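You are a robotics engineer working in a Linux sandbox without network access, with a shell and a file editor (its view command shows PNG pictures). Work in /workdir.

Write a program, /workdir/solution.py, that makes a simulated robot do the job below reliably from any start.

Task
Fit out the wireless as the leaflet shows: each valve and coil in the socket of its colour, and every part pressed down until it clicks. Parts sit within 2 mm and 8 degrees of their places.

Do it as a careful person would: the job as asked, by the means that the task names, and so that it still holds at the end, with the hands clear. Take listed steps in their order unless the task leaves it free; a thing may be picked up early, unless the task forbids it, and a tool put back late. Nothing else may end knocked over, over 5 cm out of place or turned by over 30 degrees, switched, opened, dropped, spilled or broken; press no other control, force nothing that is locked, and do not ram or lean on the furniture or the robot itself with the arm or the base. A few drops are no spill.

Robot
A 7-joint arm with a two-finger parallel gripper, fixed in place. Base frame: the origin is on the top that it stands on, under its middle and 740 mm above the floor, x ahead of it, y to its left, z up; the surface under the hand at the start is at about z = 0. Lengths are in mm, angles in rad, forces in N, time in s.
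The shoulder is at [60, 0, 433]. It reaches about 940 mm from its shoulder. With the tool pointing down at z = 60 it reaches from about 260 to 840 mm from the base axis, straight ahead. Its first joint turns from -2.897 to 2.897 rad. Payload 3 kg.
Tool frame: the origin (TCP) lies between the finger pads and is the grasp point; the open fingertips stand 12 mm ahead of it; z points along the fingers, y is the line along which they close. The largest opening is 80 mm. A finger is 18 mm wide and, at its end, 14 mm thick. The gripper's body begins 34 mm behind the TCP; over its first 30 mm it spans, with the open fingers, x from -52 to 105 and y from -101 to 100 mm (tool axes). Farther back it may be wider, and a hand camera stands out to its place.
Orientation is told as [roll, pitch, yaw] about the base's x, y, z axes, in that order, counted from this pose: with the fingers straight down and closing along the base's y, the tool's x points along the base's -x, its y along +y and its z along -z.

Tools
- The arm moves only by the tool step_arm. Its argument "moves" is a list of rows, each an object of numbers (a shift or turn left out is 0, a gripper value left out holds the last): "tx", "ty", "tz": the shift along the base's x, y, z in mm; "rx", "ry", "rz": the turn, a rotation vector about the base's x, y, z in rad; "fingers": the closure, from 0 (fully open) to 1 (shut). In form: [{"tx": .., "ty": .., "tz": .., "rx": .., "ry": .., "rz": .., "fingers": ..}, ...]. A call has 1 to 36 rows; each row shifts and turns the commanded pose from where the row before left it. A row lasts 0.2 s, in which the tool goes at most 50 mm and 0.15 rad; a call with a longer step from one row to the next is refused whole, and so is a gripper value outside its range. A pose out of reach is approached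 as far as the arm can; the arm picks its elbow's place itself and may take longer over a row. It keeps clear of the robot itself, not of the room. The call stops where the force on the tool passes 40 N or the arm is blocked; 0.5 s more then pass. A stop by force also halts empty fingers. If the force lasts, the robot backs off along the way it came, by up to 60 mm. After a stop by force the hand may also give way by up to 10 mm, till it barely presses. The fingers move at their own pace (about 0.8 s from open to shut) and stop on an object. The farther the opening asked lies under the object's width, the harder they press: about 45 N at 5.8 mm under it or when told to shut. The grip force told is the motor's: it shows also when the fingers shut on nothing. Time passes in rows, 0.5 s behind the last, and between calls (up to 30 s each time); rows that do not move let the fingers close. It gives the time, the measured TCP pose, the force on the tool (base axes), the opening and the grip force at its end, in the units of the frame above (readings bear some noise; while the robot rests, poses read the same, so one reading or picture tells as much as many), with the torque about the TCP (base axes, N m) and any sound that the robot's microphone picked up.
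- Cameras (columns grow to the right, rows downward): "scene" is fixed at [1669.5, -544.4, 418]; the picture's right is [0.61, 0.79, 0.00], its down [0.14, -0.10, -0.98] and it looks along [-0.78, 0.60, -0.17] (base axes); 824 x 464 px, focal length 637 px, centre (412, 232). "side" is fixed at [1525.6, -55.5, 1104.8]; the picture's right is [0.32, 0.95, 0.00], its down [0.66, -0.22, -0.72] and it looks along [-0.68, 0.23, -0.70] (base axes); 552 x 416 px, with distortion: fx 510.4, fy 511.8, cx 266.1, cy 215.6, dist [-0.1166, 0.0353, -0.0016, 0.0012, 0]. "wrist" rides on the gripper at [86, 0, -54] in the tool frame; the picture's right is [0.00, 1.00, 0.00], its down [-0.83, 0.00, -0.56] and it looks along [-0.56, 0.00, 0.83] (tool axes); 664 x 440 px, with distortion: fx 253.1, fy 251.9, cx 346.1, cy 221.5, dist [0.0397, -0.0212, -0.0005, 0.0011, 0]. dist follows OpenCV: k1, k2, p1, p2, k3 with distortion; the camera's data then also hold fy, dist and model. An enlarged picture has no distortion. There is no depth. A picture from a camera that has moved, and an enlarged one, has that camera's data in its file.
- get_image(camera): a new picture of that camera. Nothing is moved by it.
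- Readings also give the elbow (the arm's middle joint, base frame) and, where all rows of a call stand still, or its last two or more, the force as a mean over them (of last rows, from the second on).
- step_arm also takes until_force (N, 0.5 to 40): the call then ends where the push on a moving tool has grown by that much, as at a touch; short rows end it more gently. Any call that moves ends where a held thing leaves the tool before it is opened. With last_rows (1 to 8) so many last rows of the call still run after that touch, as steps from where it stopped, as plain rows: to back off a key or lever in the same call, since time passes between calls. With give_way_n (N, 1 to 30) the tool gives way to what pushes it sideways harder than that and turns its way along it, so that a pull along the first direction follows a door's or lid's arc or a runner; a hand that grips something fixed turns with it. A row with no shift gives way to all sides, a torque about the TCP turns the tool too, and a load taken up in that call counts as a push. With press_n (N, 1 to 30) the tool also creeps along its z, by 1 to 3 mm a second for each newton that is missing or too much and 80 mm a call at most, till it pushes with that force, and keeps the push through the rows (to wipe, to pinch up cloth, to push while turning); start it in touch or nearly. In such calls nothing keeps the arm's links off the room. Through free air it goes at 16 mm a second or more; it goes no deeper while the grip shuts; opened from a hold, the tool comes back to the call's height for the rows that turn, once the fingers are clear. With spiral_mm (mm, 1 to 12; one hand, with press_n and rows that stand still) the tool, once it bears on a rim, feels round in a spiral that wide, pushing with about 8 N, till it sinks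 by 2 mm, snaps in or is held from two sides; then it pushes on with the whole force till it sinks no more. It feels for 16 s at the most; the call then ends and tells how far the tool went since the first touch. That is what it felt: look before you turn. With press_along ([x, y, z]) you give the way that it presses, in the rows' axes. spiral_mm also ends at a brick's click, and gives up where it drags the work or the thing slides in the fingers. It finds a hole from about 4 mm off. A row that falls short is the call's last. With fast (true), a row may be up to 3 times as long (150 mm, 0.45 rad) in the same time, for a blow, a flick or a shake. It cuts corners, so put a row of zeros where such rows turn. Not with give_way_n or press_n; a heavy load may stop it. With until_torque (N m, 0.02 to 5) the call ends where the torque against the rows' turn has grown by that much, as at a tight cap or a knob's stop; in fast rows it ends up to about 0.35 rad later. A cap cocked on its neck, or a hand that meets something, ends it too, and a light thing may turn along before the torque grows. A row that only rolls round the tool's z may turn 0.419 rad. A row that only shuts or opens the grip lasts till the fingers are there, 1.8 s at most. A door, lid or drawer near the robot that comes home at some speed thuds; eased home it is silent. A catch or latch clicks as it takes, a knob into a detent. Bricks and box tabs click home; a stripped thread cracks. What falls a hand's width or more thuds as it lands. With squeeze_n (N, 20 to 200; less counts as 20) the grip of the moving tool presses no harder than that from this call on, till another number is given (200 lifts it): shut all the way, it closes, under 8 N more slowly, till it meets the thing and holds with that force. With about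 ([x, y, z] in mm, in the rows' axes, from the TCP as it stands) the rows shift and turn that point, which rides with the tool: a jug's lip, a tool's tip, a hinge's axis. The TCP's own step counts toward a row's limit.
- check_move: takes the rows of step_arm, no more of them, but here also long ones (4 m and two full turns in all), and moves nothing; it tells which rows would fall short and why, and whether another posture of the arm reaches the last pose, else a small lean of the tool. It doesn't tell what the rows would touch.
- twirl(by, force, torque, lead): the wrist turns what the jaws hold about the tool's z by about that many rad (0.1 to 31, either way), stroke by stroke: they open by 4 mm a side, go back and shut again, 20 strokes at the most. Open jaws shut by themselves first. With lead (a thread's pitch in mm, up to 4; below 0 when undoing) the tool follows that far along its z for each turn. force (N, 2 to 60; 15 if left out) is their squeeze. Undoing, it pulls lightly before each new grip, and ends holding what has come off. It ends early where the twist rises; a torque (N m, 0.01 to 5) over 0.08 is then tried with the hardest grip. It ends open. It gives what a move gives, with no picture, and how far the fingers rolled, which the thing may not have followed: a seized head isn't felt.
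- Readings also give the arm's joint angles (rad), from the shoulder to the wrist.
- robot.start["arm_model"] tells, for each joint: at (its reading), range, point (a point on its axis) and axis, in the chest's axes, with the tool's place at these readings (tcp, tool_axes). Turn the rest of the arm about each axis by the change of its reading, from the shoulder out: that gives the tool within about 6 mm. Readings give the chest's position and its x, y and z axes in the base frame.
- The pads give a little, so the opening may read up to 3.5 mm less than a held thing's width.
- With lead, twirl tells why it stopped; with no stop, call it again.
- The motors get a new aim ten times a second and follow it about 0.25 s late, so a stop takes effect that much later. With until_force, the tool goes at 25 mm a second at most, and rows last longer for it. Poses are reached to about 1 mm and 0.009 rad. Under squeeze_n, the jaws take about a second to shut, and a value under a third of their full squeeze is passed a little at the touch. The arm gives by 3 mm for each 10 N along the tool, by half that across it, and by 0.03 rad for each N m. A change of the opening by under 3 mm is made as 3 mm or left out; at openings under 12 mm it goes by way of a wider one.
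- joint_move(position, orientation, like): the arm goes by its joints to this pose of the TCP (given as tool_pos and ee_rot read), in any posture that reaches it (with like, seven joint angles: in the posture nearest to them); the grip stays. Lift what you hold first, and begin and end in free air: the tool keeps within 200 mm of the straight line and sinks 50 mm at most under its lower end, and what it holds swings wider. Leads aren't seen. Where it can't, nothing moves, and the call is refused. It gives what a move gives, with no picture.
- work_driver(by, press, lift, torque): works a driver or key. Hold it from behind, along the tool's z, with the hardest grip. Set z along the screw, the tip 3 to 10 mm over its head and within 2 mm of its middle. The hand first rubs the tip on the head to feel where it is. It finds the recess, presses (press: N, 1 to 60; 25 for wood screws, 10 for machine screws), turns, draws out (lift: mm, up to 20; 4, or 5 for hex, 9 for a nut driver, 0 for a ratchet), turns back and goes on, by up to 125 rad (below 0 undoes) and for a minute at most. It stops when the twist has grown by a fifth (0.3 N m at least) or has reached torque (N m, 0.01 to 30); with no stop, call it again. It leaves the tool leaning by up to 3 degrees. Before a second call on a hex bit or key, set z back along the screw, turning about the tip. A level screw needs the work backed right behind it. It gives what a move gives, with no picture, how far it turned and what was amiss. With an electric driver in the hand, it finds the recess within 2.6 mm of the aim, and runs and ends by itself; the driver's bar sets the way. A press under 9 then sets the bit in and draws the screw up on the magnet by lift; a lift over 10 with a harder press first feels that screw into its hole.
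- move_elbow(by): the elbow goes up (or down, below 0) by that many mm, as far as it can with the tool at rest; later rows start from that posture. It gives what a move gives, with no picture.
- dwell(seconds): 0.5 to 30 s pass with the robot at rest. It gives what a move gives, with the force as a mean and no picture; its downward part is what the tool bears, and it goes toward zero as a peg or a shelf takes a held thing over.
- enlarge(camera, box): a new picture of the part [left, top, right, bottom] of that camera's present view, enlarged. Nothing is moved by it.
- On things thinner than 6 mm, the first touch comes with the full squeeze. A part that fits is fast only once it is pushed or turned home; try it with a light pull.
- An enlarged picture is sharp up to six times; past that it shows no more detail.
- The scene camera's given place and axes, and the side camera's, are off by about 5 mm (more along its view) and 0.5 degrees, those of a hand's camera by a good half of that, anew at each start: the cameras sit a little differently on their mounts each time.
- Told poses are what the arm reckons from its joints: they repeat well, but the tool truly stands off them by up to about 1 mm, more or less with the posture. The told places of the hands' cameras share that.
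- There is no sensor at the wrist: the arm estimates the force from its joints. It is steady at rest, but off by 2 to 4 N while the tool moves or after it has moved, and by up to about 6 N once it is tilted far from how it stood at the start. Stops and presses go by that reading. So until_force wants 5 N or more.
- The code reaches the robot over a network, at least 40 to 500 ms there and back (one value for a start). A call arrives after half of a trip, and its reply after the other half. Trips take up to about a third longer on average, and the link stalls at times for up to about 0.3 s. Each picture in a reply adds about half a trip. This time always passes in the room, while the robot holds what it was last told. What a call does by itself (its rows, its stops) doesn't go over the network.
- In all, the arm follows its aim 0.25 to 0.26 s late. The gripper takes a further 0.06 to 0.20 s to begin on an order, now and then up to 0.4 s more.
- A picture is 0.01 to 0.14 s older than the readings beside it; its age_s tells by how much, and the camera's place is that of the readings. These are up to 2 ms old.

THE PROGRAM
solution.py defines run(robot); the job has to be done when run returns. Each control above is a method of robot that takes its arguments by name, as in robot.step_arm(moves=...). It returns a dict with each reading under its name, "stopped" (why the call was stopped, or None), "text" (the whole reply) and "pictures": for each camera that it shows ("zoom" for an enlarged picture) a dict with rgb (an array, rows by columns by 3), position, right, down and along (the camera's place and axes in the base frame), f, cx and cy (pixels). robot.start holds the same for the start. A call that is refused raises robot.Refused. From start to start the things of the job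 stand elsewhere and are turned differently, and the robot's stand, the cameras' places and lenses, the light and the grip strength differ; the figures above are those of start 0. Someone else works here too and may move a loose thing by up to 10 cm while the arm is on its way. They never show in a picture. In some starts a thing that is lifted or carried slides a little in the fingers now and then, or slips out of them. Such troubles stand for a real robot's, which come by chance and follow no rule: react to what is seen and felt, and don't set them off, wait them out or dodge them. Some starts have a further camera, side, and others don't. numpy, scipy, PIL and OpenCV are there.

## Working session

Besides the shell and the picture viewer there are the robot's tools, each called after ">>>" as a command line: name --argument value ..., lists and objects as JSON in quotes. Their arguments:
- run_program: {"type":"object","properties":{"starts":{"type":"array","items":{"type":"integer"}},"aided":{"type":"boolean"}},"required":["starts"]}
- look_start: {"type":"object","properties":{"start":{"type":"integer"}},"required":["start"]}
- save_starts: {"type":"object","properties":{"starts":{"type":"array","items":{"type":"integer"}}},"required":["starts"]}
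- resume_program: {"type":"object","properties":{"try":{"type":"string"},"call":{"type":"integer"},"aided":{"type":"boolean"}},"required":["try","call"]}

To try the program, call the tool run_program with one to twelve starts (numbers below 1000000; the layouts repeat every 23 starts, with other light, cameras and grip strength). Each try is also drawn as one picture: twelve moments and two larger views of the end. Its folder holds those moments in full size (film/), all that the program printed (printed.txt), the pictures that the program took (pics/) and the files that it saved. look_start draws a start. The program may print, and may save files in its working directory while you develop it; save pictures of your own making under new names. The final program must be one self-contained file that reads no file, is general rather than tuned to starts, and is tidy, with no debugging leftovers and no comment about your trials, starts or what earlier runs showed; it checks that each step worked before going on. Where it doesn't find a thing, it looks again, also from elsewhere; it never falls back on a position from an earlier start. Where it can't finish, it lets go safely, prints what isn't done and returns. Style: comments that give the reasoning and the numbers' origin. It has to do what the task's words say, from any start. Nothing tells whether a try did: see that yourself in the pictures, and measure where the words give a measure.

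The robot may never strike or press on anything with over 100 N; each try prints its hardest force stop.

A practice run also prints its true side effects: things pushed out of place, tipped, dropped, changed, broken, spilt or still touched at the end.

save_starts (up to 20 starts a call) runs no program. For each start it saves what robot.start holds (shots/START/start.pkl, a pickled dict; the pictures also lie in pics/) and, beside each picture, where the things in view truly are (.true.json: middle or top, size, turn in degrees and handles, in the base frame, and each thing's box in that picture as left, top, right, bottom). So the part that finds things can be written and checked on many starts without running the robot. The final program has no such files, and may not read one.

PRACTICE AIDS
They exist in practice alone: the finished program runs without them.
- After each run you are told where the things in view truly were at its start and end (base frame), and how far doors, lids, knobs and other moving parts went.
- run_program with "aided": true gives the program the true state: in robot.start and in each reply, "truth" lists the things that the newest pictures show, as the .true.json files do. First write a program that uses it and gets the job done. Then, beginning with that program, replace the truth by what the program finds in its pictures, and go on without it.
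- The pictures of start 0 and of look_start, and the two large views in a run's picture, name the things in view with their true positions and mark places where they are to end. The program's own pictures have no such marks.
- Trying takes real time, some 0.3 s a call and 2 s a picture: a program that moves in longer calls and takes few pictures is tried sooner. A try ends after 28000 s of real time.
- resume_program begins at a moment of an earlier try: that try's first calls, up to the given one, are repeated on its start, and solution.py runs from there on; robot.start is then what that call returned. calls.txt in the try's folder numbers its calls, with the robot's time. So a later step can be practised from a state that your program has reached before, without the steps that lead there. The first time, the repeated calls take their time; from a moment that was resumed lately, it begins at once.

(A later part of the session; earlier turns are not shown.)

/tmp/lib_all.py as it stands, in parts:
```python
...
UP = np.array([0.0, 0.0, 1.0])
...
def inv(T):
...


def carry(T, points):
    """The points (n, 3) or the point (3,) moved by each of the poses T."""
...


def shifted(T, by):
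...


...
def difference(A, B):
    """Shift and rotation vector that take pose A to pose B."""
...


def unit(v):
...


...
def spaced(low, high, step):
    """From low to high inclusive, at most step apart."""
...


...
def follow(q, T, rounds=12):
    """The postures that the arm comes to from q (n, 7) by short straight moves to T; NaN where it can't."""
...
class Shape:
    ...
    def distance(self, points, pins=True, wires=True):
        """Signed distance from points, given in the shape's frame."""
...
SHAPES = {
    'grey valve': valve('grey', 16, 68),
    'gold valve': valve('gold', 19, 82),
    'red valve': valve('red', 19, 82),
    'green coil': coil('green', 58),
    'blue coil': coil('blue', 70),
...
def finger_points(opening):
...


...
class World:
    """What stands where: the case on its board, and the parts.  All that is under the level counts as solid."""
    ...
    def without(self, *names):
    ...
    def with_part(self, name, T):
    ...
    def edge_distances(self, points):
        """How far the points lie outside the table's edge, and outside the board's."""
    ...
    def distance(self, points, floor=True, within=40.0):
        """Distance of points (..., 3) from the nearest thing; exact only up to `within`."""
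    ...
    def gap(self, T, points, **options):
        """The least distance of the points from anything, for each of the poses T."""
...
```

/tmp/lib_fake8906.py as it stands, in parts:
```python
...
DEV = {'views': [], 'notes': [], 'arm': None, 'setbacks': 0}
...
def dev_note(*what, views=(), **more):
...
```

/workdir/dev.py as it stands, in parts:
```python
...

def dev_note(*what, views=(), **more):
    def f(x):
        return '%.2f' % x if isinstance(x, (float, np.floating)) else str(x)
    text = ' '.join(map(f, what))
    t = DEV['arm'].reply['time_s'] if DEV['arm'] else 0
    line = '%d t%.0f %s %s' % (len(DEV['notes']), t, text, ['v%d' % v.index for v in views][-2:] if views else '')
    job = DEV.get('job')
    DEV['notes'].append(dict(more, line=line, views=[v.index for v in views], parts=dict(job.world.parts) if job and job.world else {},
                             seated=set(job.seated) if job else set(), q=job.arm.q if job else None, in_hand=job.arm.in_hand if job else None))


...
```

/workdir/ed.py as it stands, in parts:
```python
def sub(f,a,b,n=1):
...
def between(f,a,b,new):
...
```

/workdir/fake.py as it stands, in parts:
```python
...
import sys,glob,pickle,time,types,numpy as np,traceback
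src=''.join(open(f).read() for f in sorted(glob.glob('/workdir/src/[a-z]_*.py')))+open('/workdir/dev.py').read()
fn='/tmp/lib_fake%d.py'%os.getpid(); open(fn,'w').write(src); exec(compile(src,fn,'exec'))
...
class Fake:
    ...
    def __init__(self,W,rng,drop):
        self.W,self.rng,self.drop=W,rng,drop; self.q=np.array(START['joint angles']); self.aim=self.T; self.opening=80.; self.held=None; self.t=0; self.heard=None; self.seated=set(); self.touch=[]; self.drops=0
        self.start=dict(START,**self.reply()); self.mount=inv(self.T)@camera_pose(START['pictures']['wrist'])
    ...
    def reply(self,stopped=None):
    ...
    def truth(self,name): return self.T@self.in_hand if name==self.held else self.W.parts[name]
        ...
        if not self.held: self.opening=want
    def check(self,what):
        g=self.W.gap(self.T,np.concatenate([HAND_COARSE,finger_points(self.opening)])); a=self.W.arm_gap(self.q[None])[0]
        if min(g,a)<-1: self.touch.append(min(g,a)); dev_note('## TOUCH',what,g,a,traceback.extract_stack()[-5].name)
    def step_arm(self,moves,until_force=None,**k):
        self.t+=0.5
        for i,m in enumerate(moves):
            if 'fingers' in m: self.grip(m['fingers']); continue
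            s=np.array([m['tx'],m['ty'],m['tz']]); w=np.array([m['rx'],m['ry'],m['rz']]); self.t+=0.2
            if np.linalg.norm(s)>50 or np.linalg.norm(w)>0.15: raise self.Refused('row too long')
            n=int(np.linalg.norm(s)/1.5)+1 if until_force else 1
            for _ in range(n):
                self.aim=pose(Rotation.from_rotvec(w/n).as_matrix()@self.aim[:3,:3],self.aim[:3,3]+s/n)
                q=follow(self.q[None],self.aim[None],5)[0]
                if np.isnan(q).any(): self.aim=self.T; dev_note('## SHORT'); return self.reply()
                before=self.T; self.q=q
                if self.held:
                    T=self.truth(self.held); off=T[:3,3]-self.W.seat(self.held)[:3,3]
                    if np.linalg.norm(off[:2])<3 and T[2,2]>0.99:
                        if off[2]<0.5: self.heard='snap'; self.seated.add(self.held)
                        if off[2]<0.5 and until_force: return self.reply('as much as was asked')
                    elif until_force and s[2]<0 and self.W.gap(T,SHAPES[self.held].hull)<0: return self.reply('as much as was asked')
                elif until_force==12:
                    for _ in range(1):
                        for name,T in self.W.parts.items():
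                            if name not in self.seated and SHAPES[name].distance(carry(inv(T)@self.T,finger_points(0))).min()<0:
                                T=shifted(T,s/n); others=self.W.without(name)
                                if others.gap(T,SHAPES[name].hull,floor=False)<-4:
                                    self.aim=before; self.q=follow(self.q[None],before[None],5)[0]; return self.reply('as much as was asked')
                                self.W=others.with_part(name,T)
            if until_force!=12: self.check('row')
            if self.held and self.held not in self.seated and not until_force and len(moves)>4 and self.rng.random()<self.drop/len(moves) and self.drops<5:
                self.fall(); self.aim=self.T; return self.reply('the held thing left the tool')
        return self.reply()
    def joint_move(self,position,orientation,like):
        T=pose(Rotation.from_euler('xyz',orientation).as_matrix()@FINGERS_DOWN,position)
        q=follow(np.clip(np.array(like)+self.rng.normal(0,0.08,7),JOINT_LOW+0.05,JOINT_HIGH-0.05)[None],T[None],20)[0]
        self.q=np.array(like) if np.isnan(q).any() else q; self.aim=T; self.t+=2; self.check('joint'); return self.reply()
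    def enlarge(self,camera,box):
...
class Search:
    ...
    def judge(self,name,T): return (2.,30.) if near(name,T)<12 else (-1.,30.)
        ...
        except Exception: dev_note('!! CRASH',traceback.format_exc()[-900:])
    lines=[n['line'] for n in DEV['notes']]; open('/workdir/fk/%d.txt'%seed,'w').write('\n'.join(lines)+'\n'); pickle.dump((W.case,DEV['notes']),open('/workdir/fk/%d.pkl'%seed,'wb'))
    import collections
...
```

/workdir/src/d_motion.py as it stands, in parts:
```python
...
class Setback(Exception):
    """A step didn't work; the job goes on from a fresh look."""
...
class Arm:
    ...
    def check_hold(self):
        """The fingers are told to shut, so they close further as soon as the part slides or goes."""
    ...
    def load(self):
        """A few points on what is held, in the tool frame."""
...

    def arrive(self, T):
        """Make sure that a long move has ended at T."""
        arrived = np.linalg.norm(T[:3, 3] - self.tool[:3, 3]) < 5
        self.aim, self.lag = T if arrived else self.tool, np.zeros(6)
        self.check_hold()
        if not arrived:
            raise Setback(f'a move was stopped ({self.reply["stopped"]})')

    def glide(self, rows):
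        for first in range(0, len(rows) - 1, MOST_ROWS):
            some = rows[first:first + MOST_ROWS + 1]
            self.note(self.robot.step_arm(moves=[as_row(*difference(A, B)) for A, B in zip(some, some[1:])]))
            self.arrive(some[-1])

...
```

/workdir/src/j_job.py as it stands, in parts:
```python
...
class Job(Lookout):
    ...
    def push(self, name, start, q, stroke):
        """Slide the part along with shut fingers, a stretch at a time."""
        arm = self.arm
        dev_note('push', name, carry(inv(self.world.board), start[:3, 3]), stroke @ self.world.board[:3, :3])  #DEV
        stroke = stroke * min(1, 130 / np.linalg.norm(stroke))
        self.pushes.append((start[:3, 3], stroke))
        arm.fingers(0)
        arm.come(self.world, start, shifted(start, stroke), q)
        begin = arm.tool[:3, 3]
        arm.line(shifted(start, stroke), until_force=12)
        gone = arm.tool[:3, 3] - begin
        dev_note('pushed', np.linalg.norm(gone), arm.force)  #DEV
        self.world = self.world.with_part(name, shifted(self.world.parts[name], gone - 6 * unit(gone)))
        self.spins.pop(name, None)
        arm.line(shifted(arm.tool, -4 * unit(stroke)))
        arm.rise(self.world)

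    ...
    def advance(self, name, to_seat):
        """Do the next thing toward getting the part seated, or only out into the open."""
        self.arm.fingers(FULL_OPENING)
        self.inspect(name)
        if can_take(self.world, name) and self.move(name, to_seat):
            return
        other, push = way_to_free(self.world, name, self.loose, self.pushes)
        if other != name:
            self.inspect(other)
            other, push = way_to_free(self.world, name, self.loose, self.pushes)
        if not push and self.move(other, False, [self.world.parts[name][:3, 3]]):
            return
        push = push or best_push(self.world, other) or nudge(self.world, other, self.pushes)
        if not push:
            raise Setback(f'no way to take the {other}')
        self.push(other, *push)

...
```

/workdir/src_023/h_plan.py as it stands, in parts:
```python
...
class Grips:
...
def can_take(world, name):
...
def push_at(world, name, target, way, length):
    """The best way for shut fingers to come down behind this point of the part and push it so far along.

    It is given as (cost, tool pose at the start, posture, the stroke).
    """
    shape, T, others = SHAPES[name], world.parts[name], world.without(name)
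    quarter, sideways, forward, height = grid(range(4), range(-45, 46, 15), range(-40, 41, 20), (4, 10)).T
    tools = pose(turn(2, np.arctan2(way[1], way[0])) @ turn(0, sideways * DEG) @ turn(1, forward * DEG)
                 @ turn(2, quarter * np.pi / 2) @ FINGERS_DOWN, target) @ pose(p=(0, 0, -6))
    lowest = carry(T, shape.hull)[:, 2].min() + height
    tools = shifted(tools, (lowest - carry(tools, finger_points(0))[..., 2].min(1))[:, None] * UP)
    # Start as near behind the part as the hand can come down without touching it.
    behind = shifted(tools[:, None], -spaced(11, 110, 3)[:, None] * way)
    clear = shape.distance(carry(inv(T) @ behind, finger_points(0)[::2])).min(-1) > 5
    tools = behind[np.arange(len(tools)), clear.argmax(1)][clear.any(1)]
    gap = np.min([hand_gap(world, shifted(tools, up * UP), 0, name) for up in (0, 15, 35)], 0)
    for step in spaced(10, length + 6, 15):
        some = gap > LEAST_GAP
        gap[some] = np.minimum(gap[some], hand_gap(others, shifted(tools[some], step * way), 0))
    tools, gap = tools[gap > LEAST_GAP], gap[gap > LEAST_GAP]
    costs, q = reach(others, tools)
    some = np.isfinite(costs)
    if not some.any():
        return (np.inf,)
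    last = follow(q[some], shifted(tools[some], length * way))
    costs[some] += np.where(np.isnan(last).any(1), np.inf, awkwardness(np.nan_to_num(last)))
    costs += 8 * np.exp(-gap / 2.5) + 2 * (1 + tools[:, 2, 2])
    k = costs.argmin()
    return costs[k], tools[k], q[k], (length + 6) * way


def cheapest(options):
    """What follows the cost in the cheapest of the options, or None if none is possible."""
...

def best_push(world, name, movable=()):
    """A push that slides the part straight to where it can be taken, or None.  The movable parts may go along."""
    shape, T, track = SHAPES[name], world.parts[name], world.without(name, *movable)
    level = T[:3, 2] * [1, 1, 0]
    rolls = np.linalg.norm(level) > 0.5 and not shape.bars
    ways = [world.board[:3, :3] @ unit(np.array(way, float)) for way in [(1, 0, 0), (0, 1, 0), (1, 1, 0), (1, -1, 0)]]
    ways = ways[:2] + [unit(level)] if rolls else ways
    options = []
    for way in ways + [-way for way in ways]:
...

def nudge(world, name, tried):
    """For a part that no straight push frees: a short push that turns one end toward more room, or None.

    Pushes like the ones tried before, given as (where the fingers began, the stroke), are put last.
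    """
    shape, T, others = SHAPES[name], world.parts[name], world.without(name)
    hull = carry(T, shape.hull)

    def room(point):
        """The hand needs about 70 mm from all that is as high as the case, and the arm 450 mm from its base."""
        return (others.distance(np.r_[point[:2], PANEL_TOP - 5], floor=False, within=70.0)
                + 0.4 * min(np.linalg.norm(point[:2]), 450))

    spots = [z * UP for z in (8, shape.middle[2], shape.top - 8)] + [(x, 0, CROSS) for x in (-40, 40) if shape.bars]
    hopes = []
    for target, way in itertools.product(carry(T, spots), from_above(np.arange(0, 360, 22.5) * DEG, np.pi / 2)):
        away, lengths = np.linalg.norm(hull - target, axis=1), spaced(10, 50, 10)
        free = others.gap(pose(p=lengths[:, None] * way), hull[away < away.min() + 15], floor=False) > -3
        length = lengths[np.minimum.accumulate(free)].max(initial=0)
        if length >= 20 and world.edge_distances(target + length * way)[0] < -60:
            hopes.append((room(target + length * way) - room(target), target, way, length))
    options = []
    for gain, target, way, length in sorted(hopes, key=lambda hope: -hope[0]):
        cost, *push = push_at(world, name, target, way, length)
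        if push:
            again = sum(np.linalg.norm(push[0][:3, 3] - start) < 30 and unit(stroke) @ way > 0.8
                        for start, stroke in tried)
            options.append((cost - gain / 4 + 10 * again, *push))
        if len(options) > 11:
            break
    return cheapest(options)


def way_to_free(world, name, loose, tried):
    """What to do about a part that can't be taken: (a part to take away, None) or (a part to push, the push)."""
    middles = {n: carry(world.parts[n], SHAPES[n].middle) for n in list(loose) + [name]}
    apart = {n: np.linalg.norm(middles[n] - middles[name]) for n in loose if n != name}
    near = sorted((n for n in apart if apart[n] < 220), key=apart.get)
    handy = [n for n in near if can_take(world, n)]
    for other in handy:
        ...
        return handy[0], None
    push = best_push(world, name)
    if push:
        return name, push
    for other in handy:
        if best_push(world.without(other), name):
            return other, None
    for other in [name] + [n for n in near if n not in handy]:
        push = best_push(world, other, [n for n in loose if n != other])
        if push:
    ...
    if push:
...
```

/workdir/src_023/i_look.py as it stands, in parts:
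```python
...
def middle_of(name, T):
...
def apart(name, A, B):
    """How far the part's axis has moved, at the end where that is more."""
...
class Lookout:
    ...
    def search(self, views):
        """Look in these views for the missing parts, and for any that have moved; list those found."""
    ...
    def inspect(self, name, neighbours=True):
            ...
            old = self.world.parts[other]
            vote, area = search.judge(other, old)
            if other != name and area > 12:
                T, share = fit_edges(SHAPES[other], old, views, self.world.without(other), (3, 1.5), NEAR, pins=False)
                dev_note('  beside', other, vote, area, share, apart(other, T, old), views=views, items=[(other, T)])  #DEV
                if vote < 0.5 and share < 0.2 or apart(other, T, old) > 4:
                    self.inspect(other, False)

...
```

```bash
cd /workdir; cat > /tmp/e.py <<'EOF'
from ed import *
sub('i_look.py','''                if vote < 0.5 and share < 0.2 or apart(other, T, old) > 4:''','''                if share < 0.2 or apart(other, T, old) > 4:''')
sub('i_look.py','''            vote, area = search.judge(other, old)
            if other != name and area > 12:''','''            if other != name and search.judge(other, old)[1] > 12:''')
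sub('i_look.py',"dev_note('  beside', other, vote, area, share,","dev_note('  beside', other, *search.judge(other, old), share,")
between('d_motion.py','    def arrive(self, T):','    def glide','''    def arrive(self, T):
        """Make sure that a long move has ended at T."""
        shift, twist = np.linalg.norm(difference(T, self.tool), axis=1)
        dev_note('  arrive', shift, 100 * twist)  #DEV
        # Poses are reached to about 1 mm and 0.009 rad; more than that is an error that has crept into the tracking.
        self.aim, self.lag = T if shift < 1.5 and twist < 0.012 else self.tool, np.zeros(6)
        self.check_hold()
        if shift > 6:
            raise Setback(f'a move was stopped ({self.reply["stopped"]})')

''')
sub('h_plan.py','range(-40, 41, 20), (4, 10)).T','range(-40, 41, 20), (4, 10, 15)).T')
between('h_plan.py','def best_push(','def nudge(','''def shove(world, name, shift):
    """The new poses of a part that slides by this shift, and of those that it shoves along."""
    T, others = world.parts[name], world.without(name)
    shifts = spaced(0, 1, 4 / max(np.linalg.norm(shift), 4))[:, None] * shift
    moved = {name: shifted(T, shift)}
    for other, there in others.parts.items():
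        gaps = SHAPES[other].distance(carry(inv(there) @ shifted(T, shifts), SHAPES[name].hull)).min(1)
        hit = gaps < min(gaps[0], 0) - 3
        if hit.any():
            moved.update(shove(others, other, shift - shifts[hit.argmax() - 1]))
    return moved


def repeats(push, tried):
    """A cost for a push that is like earlier ones, which are given as (where the fingers began, the stroke)."""
    return 10 * sum(np.linalg.norm(push[0][:3, 3] - start) < 30 and unit(stroke) @ unit(push[2]) > 0.8
                    for start, stroke in tried) if push else 0


def freeing_length(world, name, way, movable):
    """How far the part has to slide till it can be taken, or one that goes along with it; None if it is held up."""
    track, found = world.without(name, *movable), []

    def slides(name, T):
        shape, start = SHAPES[name], world.parts[name]
        table, board = world.edge_distances(carry(np.stack([start, T]), shape.middle))
        rolls = abs(start[2, 2]) < 0.87 and not shape.bars and abs(way @ start[:3, 2]) < 0.9
        # What rolls over the board's edge would run away, and nothing slides up it.
        stays = board[1] * np.sign(board[0]) > min(abs(board[0]) - 1, 40) or board[0] <= 0 and not rolls
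        return stays and table[1] < max(table[0] + 1, -80) and track.gap(T, shape.hull, floor=False) > -3

    # It is pushed 20 mm farther than needed, if there is room.
    for k, length in enumerate(spaced(10, 280, 10)):
        moved = shove(world, name, length * way)
        if len(found) == 3 or not all(n in [name, *movable] and slides(n, T) for n, T in moved.items()):
            break
        if found or k % 2 and any(can_take(World(world.case, {**world.parts, **moved}), n) for n in moved):
            found.append(length)
    return max(found, default=None)


def best_push(world, name, tried, movable=()):
    """A push that slides the part straight to where it can be taken, or None.  The movable parts may go along."""
    shape, T = SHAPES[name], world.parts[name]
    level = T[:3, 2] * [1, 1, 0]
    ways = [world.board[:3, :3] @ unit(np.array(way, float)) for way in [(1, 0, 0), (0, 1, 0), (1, 1, 0), (1, -1, 0)]]
    ways = ways[:2] + [unit(level)] if np.linalg.norm(level) > 0.5 and not shape.bars else ways
    options = []
    for way in ways + [-way for way in ways]:
        length = freeing_length(world, name, way, movable)
        if length is not None:
            ends = carry(T, np.outer([shape.bottom, shape.top], UP))
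            rear = (ends @ way).argmin()
            target = (ends[rear] + ends.mean(0)) / 2 if abs(way @ level) > 0.5 else ends.mean(0)
            cost, *push = push_at(world, name, target, way, length)
            # A part rolls off when pushed from the side, and a valve swerves when pushed on its dome.
            cost += length / 60 + 4 * np.linalg.norm(np.cross(way, level)) + 1.5 * (rear and name.endswith('valve'))
            options.append((cost + repeats(push, tried), *push))
    return cheapest(options)


''')
sub('h_plan.py','''    """For a part that no straight push frees: a short push that turns one end toward more room, or None.

    Pushes like the ones tried before, given as (where the fingers began, the stroke), are put last.
    """''','''    """For a part that no straight push frees: a short push that turns one end toward more room, or None."""''')
sub('h_plan.py','hull[away < away.min() + 15], floor=False) > -3','hull[away < away.min() + 15]) > -3')
sub('h_plan.py','''            again = sum(np.linalg.norm(push[0][:3, 3] - start) < 30 and unit(stroke) @ way > 0.8
                        for start, stroke in tried)
            options.append((cost - gain / 4 + 10 * again, *push))''','''            options.append((cost - gain / 4 + repeats(push, tried), *push))''')
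sub('h_plan.py','push = best_push(world, name)\n','push = best_push(world, name, tried)\n')
sub('h_plan.py','if best_push(world.without(other), name):','if best_push(world.without(other), name, tried):')
sub('h_plan.py','''    for other in [name] + [n for n in near if n not in handy]:
        push = best_push(world, other, [n for n in loose if n != other])''','''    for other in [name] + [n for n in near if n not in handy]:
        push = best_push(world, other, tried, [n for n in loose if n != other])''')
sub('j_job.py','best_push(self.world, other) or','best_push(self.world, other, self.pushes) or')
sub('j_job.py','''        self.world = self.world.with_part(name, shifted(self.world.parts[name], gone - 6 * unit(gone)))
        self.spins.pop(name, None)
''','''        for moved, T in shove(self.world.without(*self.seated), name, gone - 6 * unit(gone)).items():
            self.world = self.world.with_part(moved, T)
            self.spins.pop(moved, None)
''')
# fake: shove along, exposure metric
sub('/workdir/fake.py','''                                T=shifted(T,s/n); others=self.W.without(name)
                                if others.gap(T,SHAPES[name].hull,floor=False)<-4:
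                                    self.aim=before; self.q=follow(self.q[None],before[None],5)[0]; return self.reply('as much as was asked')
                                self.W=others.with_part(name,T)''','''                                P=dict(self.W.parts); P[name]=shifted(T,s/n); todo=[name]; done={name}
                                while todo:
                                    a=todo.pop()
                                    for b in P:
                                        if b not in done and b not in self.seated and SHAPES[b].distance(carry(inv(P[b])@P[a],SHAPES[a].hull)).min()<-2.5:
                                            P[b]=shifted(P[b],s/n); done.add(b); todo.append(b)
                                if min(World(self.W.case).gap(P[a],SHAPES[a].hull) for a in done)<-4:
                                    self.aim=before; self.q=follow(self.q[None],before[None],5)[0]; return self.reply('as much as was asked')
                                self.W=World(self.W.case,P); break''')
sub('/workdir/fake.py','''            if until_force!=12: self.check('row')
''','''            if until_force!=12: self.check('row')
            self.expose(0.2*max(1,np.linalg.norm(s)/5) if until_force else 0.2)
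''')
sub('/workdir/fake.py','''    def check(self,what):''','''    def expose(self,dt):
        if self.held and self.held not in self.seated:
            p=carry(inv(self.W.board),middle_of(self.held,self.truth(self.held))); self.track.append((self.held,dt,p))
    def check(self,what):''')
sub('/workdir/fake.py','self.touch=[];','self.touch=[]; self.track=[];')
sub('/workdir/fake.py',"self.check('joint');","self.check('joint'); self.expose(2.);")
sub('/workdir/fake.py',"pickle.dump((W.case,DEV['notes']),","pickle.dump((W.case,DEV['notes'],R.track),")
EOF
PYTHONPATH=. python /tmp/e.py; cat data.py | head -20; cat > t40.py <<'EOF'
from data import *
import time
np.set_printoptions(suppress=True,precision=1)
L=pickle.load(open('runs/026_start4606/log.pkl','rb')); case=[n for n in L['notes'] if 'white' in n][0]['case']
for k in (319,350,378):
    n=L['notes'][k]; W=World(case,n['parts']); loose=[a for a in W.parts if a not in n['seated']]
    t=time.time(); other,push=way_to_free(W,'green coil',loose,[]); B=inv(W.board)
    print(k,other,push and (carry(B,push[0][:3,3]),B[:3,:3]@push[2],B[:3,:3]@push[0][:3,2]),'%.1f s'%(time.time()-t))
EOF
python t40.py
```

```text
import glob,pickle,json,numpy as np
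src=''.join(open(f).read() for f in sorted(glob.glob('/workdir/src/[a-z]_*.py')))
open('/tmp/lib_all.py','w').write(src)
exec(compile(src,'/tmp/lib_all.py','exec'))
from mont import mont
NAMES={'grey radio valve':'grey valve','gold radio valve':'gold valve','red radio valve':'red valve','green tuning coil':'green coil','blue tuning coil':'blue coil','frame aerial':'aerial','screening can':'can','tuning knob':'knob','wireless case':'case','beige work board':'board','wireless leaflet':'leaflet'}
def mkview(d):
    v=View.__new__(View); v.__dict__.update(d); v.rgb=np.asarray(v.rgb,np.float32); return v
def truth(s):
    T={}
    for f in glob.glob(f'/workdir/shots/{s%23}/pics/*.true.json'):
        for t in json.load(open(f))['things']: T[NAMES.get(t['name'],t['name'])]=t
    return T
def load(s):
    f=sorted(glob.glob(f'/workdir/runs/00[789]_start{s}/log.pkl'))[-1]
    L=pickle.load(open(f,'rb'))
    L['views']=[mkview(d) for d in L['views']]
    L['T']=truth(s)
    for t in L['truth']: L['T'][NAMES.get(t['name'],t['name'])]=t
    L['by']=lambda *tags:[v for v,t in zip(L['views'],L['tags']) if t in tags]
319 green coil (array([  31.2, -149.8,   26.4]), array([ -1.4, -66. ,   0. ]), array([ 0.,  0., -1.])) 2.5 s
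350 green coil (array([ -34.9, -150.3,   26.6]), array([ -2.3, -45.9,   0. ]), array([ 0.,  0., -1.])) 2.1 s
378 green coil (array([ -72.4, -148.4,   27. ]), array([ -3.2, -45.9,   0. ]), array([ 0.3, -0. , -1. ])) 1.8 s
```

```bash
cd /workdir; cat > /tmp/e.py <<'EOF'
from ed import *
sub('h_plan.py','''    lowest = carry(T, shape.hull)[:, 2].min() + height
    tools = shifted(tools, (lowest - carry(tools, finger_points(0))[..., 2].min(1))[:, None] * UP)
''','''
    def heights(tools):
        return carry(tools, finger_points(0))[..., 2].min(1) - carry(T, shape.hull)[:, 2].min()

    tools = shifted(tools, (height - heights(tools))[:, None] * UP)
''')
sub('h_plan.py','''    costs += 8 * np.exp(-gap / 2.5) + 2 * (1 + tools[:, 2, 2])
''','''    # The fingertips go higher than 10 mm only to clear the board's edge, since they might then pass over the part.
    costs += 8 * np.exp(-gap / 2.5) + 2 * (1 + tools[:, 2, 2]) + 2 * (heights(tools) > 11)
''')
sub('/workdir/dev.py',"def dev_note(*what, views=(), **more):\n","def dev_note(*what, views=(), **more):\n    if what[0] == '  arrive' and what[1] < 1.5 and what[2] < 1.2:\n        DEV['arrivals'] = DEV.get('arrivals', 0) + 1\n        return\n")
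EOF
PYTHONPATH=. python /tmp/e.py; python t40.py; nproc; cat > expo.py <<'EOF'
import pickle,sys,numpy as np,glob
d=sys.argv[1]; tot={}; rows=[]
for s in range(23):
    try: case,notes,track=pickle.load(open(f'{d}/{s}.pkl','rb'))
    except Exception: continue
    r={}
    for name,dt,p in track:
        k=name.split()[-1]; h=max(p[2]-35,0)
        over_case=abs(p[0])<140 and -15<p[1]<145
        a=r.setdefault(k,np.zeros(4)); a+=[dt,dt*h,dt*h*(not over_case),0]; a[3]=max(a[3],p[2])
    for k in r: tot.setdefault(k,[]).append(r[k])
    rows.append('%2d '%s+' '.join('%s %3.0fs %4.0f max%3.0f'%(k,r[k][0],r[k][2],r[k][3]) for k in ('coil','can','valve') if k in r)+' takes %d'%sum('gripped' in n['line'] for n in notes))
if len(sys.argv)>2: print('\n'.join(rows))
for k in tot: print(k,len(tot[k]),'time %.0f  h*t %.0f  h*t off case %.0f  max %.0f'%tuple(np.mean(tot[k],0)))
EOF
(python fake.py 0 11 0 real > fk/a.log 2>&1 &) ; python fake.py 12 22 0 real > fk/b.log 2>&1; sleep 100; cat fk/a.log fk/b.log
```

```text
319 green coil (array([  31.2, -149.8,   26.4]), array([ -1.4, -66. ,   0. ]), array([ 0.,  0., -1.])) 2.6 s
350 green coil (array([ -34.9, -150.3,   26.6]), array([ -2.3, -45.9,   0. ]), array([ 0.,  0., -1.])) 2.0 s
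378 green coil (array([ -72.4, -148.4,   27. ]), array([ -3.2, -45.9,   0. ]), array([ 0.3, -0. , -1. ])) 1.9 s
2
Still running in the background as job /tmp/bash_jobs.1000/80660acab926 (pid 10185).
```

```bash
cd /workdir; while pgrep -f fake.py >/dev/null; do sleep 5; done; cat fk/a.log fk/b.log | cut -c1-110; mkdir -p fk0; for s in $(seq 0 22); do cp fk/$s.pkl fk/$s.txt fk0/; done; python expo.py fk0 v; for s in $(seq 0 22); do echo -n "$s: "; grep -E "grip (green|blue)|park (green|blue)" fk0/$s.txt | sed -E 's/^[0-9]+ t[0-9]+ //; s/ coil//; s/ +/ /g' | cut -c1-34 | tr '\n' '|'; echo; done
```

```text
0 real0 OK  drops 0 takes 11 push 0 touch 0 0 cpu 97 
1 real1 OK  drops 0 takes 12 push 3 touch 0 0 cpu 208 
2 real2 OK  drops 0 takes 10 push 0 touch 0 0 cpu 91 
3 real3 OK  drops 0 takes 11 push 1 touch 0 0 cpu 91 
4 real4 OK  drops 0 takes 10 push 1 touch 0 0 cpu 89 
5 real5 OK  drops 0 takes 11 push 0 touch 7 -15 cpu 95 
6 real6 FAIL 3  drops 0 takes 4 push 0 touch 4 -4 cpu 98 
7 real7 OK  drops 0 takes 10 push 0 touch 0 0 cpu 94 
8 real8 OK  drops 0 takes 13 push 1 touch 0 0 cpu 217 
9 real9 OK  drops 0 takes 10 push 0 touch 0 0 cpu 88 
10 real10 OK  drops 0 takes 10 push 0 touch 1 -1 cpu 82 
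11 real11 OK  drops 0 takes 12 push 2 touch 0 0 cpu 224 {'no place to set the red valve down': 1}
12 real12 OK  drops 0 takes 10 push 0 touch 4 -5 cpu 83 
13 real13 OK  drops 0 takes 11 push 0 touch 0 0 cpu 90 
14 real14 OK  drops 0 takes 8 push 0 touch 0 0 cpu 60 
15 real15 OK  drops 0 takes 14 push 0 touch 0 0 cpu 107 
16 real16 OK  drops 0 takes 10 push 0 touch 0 0 cpu 87 
17 real17 OK  drops 0 takes 9 push 0 touch 0 0 cpu 62 
18 real18 OK  drops 0 takes 9 push 0 touch 0 0 cpu 76 
19 real19 OK  drops 0 takes 9 push 0 touch 0 0 cpu 82 
20 real20 OK  drops 0 takes 11 push 1 touch 0 0 cpu 113 
21 real21 OK  drops 0 takes 10 push 0 touch 0 0 cpu 84 
22 real22 OK  drops 0 takes 11 push 1 touch 0 0 cpu 114 
 0 coil  28s 1828 max218 can  11s  421 max223 valve  54s 1808 max168 takes 11
 1 coil  37s 2760 max204 can  12s  347 max228 valve  47s 1769 max181 takes 12
 2 coil  30s 1865 max216 can  11s  238 max228 valve  39s 1570 max200 takes 10
 3 coil  19s  968 max172 can  11s  607 max245 valve  39s 1053 max169 takes 11
 4 coil  26s 1088 max174 can  11s  420 max221 valve  33s 1246 max218 takes 10
 5 coil  25s 1212 max182 can  10s  436 max225 valve  33s 1398 max167 takes 11
 6 can  17s  989 max265 valve  29s  819 max273 takes 4
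 7 coil  20s  853 max165 can  14s  255 max226 valve  46s 1635 max191 takes 10
 8 coil  19s  727 max148 can  19s  930 max221 valve  43s 1923 max223 takes 13
 9 coil  39s 2364 max185 can  12s  237 max225 valve  25s  670 max160 takes 10
10 coil  28s 1007 max184 can  10s  208 max223 valve  33s  967 max234 takes 10
11 coil  35s 1782 max185 can  12s  207 max225 valve  43s 1483 max155 takes 12
12 coil  23s 1515 max219 can  10s  175 max225 valve  24s  720 max157 takes 10
13 coil  22s 1367 max282 can  18s  798 max244 valve  35s 1225 max209 takes 11
14 coil  18s  798 max184 can  17s  384 max224 valve  32s 1032 max223 takes 8
15 coil  20s  718 max147 can  13s  306 max223 valve  47s 2056 max203 takes 14
16 coil  32s 1753 max261 can  12s  641 max224 valve  35s 2375 max239 takes 10
17 coil  34s 3496 max587 can  12s  637 max225 valve  25s  935 max228 takes 9
18 coil  23s  999 max164 can  11s  133 max225 valve  33s 1313 max173 takes 9
19 coil  22s 1517 max271 can  14s  407 max227 valve  33s 1132 max253 takes 9
20 coil  29s 1039 max148 can  10s  216 max222 valve  33s 1254 max207 takes 11
21 coil  27s 2022 max219 can  11s  248 max224 valve  48s 2313 max305 takes 10
22 coil  24s 1020 max173 can   9s  342 max221 valve  54s 3137 max227 takes 11
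valve 23 time 38  h*t 3152  h*t off case 1471  max 207
can 23 time 12  h*t 1522  h*t off case 417  max 228
aerial 22 time 13  h*t 919  h*t off case 495  max 190
coil 22 time 26  h*t 2354  h*t off case 1486  max 213
knob 22 time 13  h*t 1187  h*t off case 595  max 194
0: grip green 3.54 h36 a60 t100 36.00|grip blue 9.98 h70 a55 t80 38.00 |park blue [ 0. -105. 24.] [0. 0. 1|grip blue 0.74 h43 a40 t30 36.00 |
1: grip green 17.28 h8 a-110 t-80 32.|park green [-254.65 -321.76 18.71]|grip green 4.65 h57 a40 t100 38.00|grip blue 3.32 h71 a45 t90 38.00 |
2: grip green 15.40 h37 a70 t90 36.00|grip blue 9.96 h51 a60 t70 36.00 |park blue [-160. -105. 24.] [0. 0.|grip blue 0.73 h43 a40 t30 36.00 |
3: grip green 9.24 h36 a70 t90 36.00 |grip blue 1.70 h68 a45 t100 38.00 |
4: grip green 19.46 h7 a110 t100 32.0|park green [ 195.34 -321.77 18.71]|grip green 1.83 h56 a50 t100 38.00|grip blue 3.38 h71 a45 t90 38.00 |
5: grip green 1.86 h44 a50 t110 36.00|grip blue 9.32 h69 a70 t100 38.00 |park blue [ 80. -105. 24.] [0. 0. |grip blue 0.76 h43 a40 t-170 36.00|
6: 
7: grip green 12.38 h38 a60 t100 36.0|grip blue 3.39 h71 a45 t90 38.00 |
8: grip green 3.02 h59 a40 t100 38.00|grip blue 12.36 h70 a70 t80 38.00 |park blue [ -80. -105. 24.] [0. 0.|grip blue 0.73 h43 a40 t40 36.00 |
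9: grip green 17.87 h9 a100 t100 32.0|park green [-281.14 -257.68 18.71]|grip green 2.12 h56 a50 t100 38.00|grip blue 5.25 h70 a50 t100 38.00 |
10: grip green 9.54 h44 a55 t80 36.00 |park green [-160. -105. 24.] [0. 0|grip green 0.74 h39 a35 t20 36.00 |grip blue 7.57 h39 a55 t90 36.00 |park blue [-160. -105. 24.] [0. 0.|grip blue 0.73 h43 a40 t30 36.00 |
11: grip green 17.98 h33 a100 t100 36.|park green [-411.72 -330.37 18.71]|grip green 2.29 h59 a40 t100 38.00|grip blue 6.53 h71 a40 t80 38.00 |
12: grip green 4.92 h37 a55 t100 36.00|grip blue 6.06 h70 a50 t100 38.00 |
13: grip green 2.45 h42 a45 t110 36.00|grip blue 5.15 h71 a40 t80 38.00 |
14: grip green 3.90 h58 a50 t100 38.00|grip blue 6.33 h70 a50 t100 38.00 |
15: grip green 10.87 h37 a55 t80 36.00|park green [-160. -105. 24.] [0. 0|grip green 0.74 h39 a35 t-0 36.00 |grip blue 2.20 h71 a40 t90 38.00 |
16: grip green 9.45 h40 a55 t70 36.00 |park green [ 80. -105. 24.] [0. 0.|grip green 1.16 h39 a35 t20 36.00 |grip blue 4.90 h70 a50 t100 38.00 |
17: grip green 3.06 h37 a55 t100 36.00|grip blue 2.46 h71 a40 t90 38.00 |
18: grip green 3.84 h59 a35 t90 38.00 |grip blue 6.11 h71 a45 t90 38.00 |
19: grip green 3.79 h36 a60 t100 36.00|grip blue 3.96 h71 a40 t90 38.00 |
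20: grip green 17.06 h9 a-100 t-80 32.|park green [ 70.35 -248.25 18.71] |grip green 3.08 h59 a40 t100 38.00|grip blue 2.64 h68 a45 t90 38.00 |
21: grip green 5.53 h36 a60 t100 36.00|grip blue 2.55 h71 a40 t90 38.00 |
22: grip green 4.06 h37 a55 t100 36.00|grip blue 8.57 h69 a70 t90 38.00 |park blue [ 80. -105. 24.] [0. 0. |grip blue 1.23 h50 a45 t30 36.00 |
```

```bash
cd /workdir; grep -v "beside\|  press\|spin\|outside" fk/6.txt | tail -32 | cut -c1-170; echo; grep -B6 -A2 TOUCH fk/5.txt | cut -c1-150 | head -30; echo; grep -A22 "grip green" fk/17.txt | cut -c1-190
```

```text
136 t373   touched [ 0. -0.  0.] [0. 0. 0.] 
137 t373 in gold valve [0, 0] 0 [0. 0.] [ 0. -0.] True 
139 t374 ## TOUCH row -1.23 45.00 press 
141 t375 ## TOUCH row -2.73 45.00 press 
143 t375 ## TOUCH row -4.23 45.00 press 
145 t376 ## TOUCH row -4.25 45.00 seat 
146 t377 pressed gold valve True [ 0.  -0.  -6.8] [0. 0. 0.] 
147 t380 check gold valve 0.60 2.00 30.00 [0. 0. 0.] ['v0']
148 t403 search red valve 2.00 30.00 0.60 ['v0', 'v0']
149 t415 inspect red valve 2.00 30.00 0.60 0.00 ['v0', 'v0']
150 t415 search red valve 2.00 30.00 0.60 ['v0', 'v0']
151 t426 inspect red valve 2.00 30.00 0.60 0.00 ['v0', 'v0']
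152 t449 search red valve 2.00 30.00 0.60 ['v0', 'v0']
153 t456 inspect red valve 2.00 30.00 0.60 0.00 ['v0', 'v0']
154 t456 search red valve 2.00 30.00 0.60 ['v0', 'v0']
155 t467 inspect red valve 2.00 30.00 0.60 0.00 ['v0', 'v0']
156 t487 search red valve 2.00 30.00 0.60 ['v0', 'v0']
157 t499 inspect red valve 2.00 30.00 0.60 0.00 ['v0', 'v0']
158 t499 search red valve 2.00 30.00 0.60 ['v0', 'v0']
159 t508 inspect red valve 2.00 30.00 0.60 0.00 ['v0', 'v0']
160 t530 search red valve 2.00 30.00 0.60 ['v0', 'v0']
161 t538 inspect red valve 2.00 30.00 0.60 0.00 ['v0', 'v0']
162 t538 search red valve 2.00 30.00 0.60 ['v0', 'v0']
163 t548 inspect red valve 2.00 30.00 0.60 0.00 ['v0', 'v0']
164 t566 search red valve 2.00 30.00 0.60 ['v0', 'v0']
165 t574 inspect red valve 2.00 30.00 0.60 0.00 ['v0', 'v0']
166 t574 search red valve 2.00 30.00 0.60 ['v0', 'v0']
167 t584 inspect red valve 2.00 30.00 0.60 0.00 ['v0', 'v0']
168 t608 search red valve 2.00 30.00 0.60 ['v0', 'v0']
169 t616 inspect red valve 2.00 30.00 0.60 0.00 ['v0', 'v0']
170 t616 search red valve 2.00 30.00 0.60 ['v0', 'v0']
171 t627 inspect red valve 2.00 30.00 0.60 0.00 ['v0', 'v0']

63 t161 before can 71.00 0.60 2.00 [0. 0. 0.] 0.00 ['v0']
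64 t163   at grip [ 0. -0. -0.] [ 0. -0. -0.] [0. 0. 0.] 
65 t165   gripped 49.50 51.00 [0. 0. 0.] 40 
66 t165 held can 0.60 False 0.00 h50 a70 t100 ['v0', 'v0']
67 t165   seat costs 0.74 
68 t165   escape can [ 1.23  0.64 -0.17  2.24 -2.46  0.12 -0.69] [ 1.3   0.3  -0.2   2.51 -2.26  0.95 -3.37] 
69 t167 ## TOUCH row 40.00 -1.98 come 
70 t167 ## TOUCH row 40.00 -8.32 come 
71 t167 ## TOUCH row 40.00 -12.95 come 
72 t167 ## TOUCH row 40.00 -15.26 come 
73 t172   outside [ 0.  0. -8.] [0. 0. 0.] 
74 t172 ## TOUCH row 40.00 -12.16 hover 
75 t173 held can 0.60 False 0.00 h50 a70 t100 ['v0', 'v0']
76 t173 ## TOUCH row 38.58 -3.23 seat 
77 t174 sight 0.60 [0. 0. 0.] ['v0']
78 t176   entering [-0.   0.  14.5] [-0.  0.  0.] 
--
80 t176 in can [0, 0] 0 [ 0. -0.] [ 0. -0.] True 
81 t177   press [ 0.   -0.   -1.58] [0. 0. 0.] True 
82 t178   press [ 0.    0.   -3.08] [0. 0. 0.] True 
83 t179   press [-0.    0.   -4.58] [0. 0. 0.] True 
84 t179   press [ 0.    0.   -6.08] [0. 0. 0.] True 
85 t180 pressed can True [-0.   -0.   -6.88] [0. 0. 0.] 
86 t182 ## TOUCH row 23.50 -6.22 seat 
87 t183 check can 0.60 2.00 30.00 [0. 0. 0.] ['v0']
88 t183 == next gold valve [] 

179 t331 grip green coil 3.06 h37 a55 t100 36.00 
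180 t336   outside [ 0.  0. -8.] [0. 0. 0.] 
181 t337 before green coil 56.00 0.60 2.00 [0. 0. 0.] 0.00 ['v0']
182 t338   at grip [0. 0. 0.] [ 0. -0.  0.] [0. 0. 0.] 
183 t340   gripped 35.00 36.00 [0. 0. 0.] 40 
184 t342   spin green coil 0 20.00 all 0 28.09 
185 t342 held green coil 0.60 True 0.00 h37 a55 t100 ['v0', 'v0']
186 t342   seat costs 1.78 
187 t342   escape green coil [-0.18  0.51  0.27  2.82 -0.23  0.47 -0.01] [ 1.46  0.18 -0.65  2.78 -2.43  0.72 -3.21] 
188 t345   swing green coil [-0.24  0.49  0.32  2.43 -0.17  0.89 -0.12] [ 1.46  0.18 -0.65  2.78 -2.43  0.72 -3.21] 
189 t366   outside [  0.   0. -40.] [0. 0. 0.] 
190 t367   spin green coil 0 20.00 all 0 48.09 
191 t367 held green coil 0.60 True 0.00 h37 a55 t100 ['v0', 'v0']
192 t367 sight 0.60 [0. 0. 0.] ['v0']
193 t369   entering [-0.  -0.  13.5] [-0.  0.  0.] 
194 t370   touched [ 0.    0.   -0.25] [0. 0. 0.] 
195 t370 in green coil [0, 0] 0 [ 0. -0.] [ 0. -0.] True 
196 t371   press [ 0.   -0.   -1.75] [0. 0. 0.] True 
197 t372   press [ 0.    0.   -3.25] [0. 0. 0.] True 
198 t372   press [ 0.    0.   -4.75] [0. 0. 0.] True 
199 t373   press [-0.   -0.   -6.25] [0. 0. 0.] True 
200 t374 pressed green coil True [-0.    0.   -7.05] [0. 0. 0.] 
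201 t377 check green coil 0.60 2.00 30.00 [0. 0. 0.] ['v0']
```

```bash
cd /workdir && ls && ls src && wc -l src/*
```

```text
bad1.pkl
bad2.pkl
build.py
cal0.npy
collect.py
colours.pkl
data.py
dev.py
e1.py
e2.py
e3.py
ed.py
explib.py
expo.py
fake.py
fk
fk0
gt.pkl
list.py
meas1.py
meas2.py
meas3.py
mont.py
nt.sh
o1.txt
o2.txt
pics
runs
shots
show.py
solution.py
solution_023.py
src
src_015
src_020
src_022
src_023
start0
t1.py
t10.py
t11.py
t12.py
t13.py
t14.py
t15.py
t16.py
t17.py
t18.py
t19.py
t2.py
t20.py
t21.py
t22.py
t23.py
t24.py
t25.py
t26.py
t27.py
t28.py
t29.py
t3.py
t30.py
t31.py
t32.py
t33.py
t34.py
t35.py
t36.py
t37.py
t38.py
t39.py
t4.py
t40.py
t5.py
t6.py
t7.py
t8.py
t9.py
trk.py
tune.py
v1.py
w27.pkl
x1.py
xdrop.py
xknob.py
a_head.py
b_arm.py
c_shapes.py
d_motion.py
e_camera.py
f_fit.py
g_find.py
h_plan.py
i_look.py
j_job.py
    92 src/a_head.py
   108 src/b_arm.py
   331 src/c_shapes.py
   363 src/d_motion.py
   203 src/e_camera.py
   161 src/f_fit.py
   220 src/g_find.py
   411 src/h_plan.py
   309 src/i_look.py
   437 src/j_job.py
  2635 total
```

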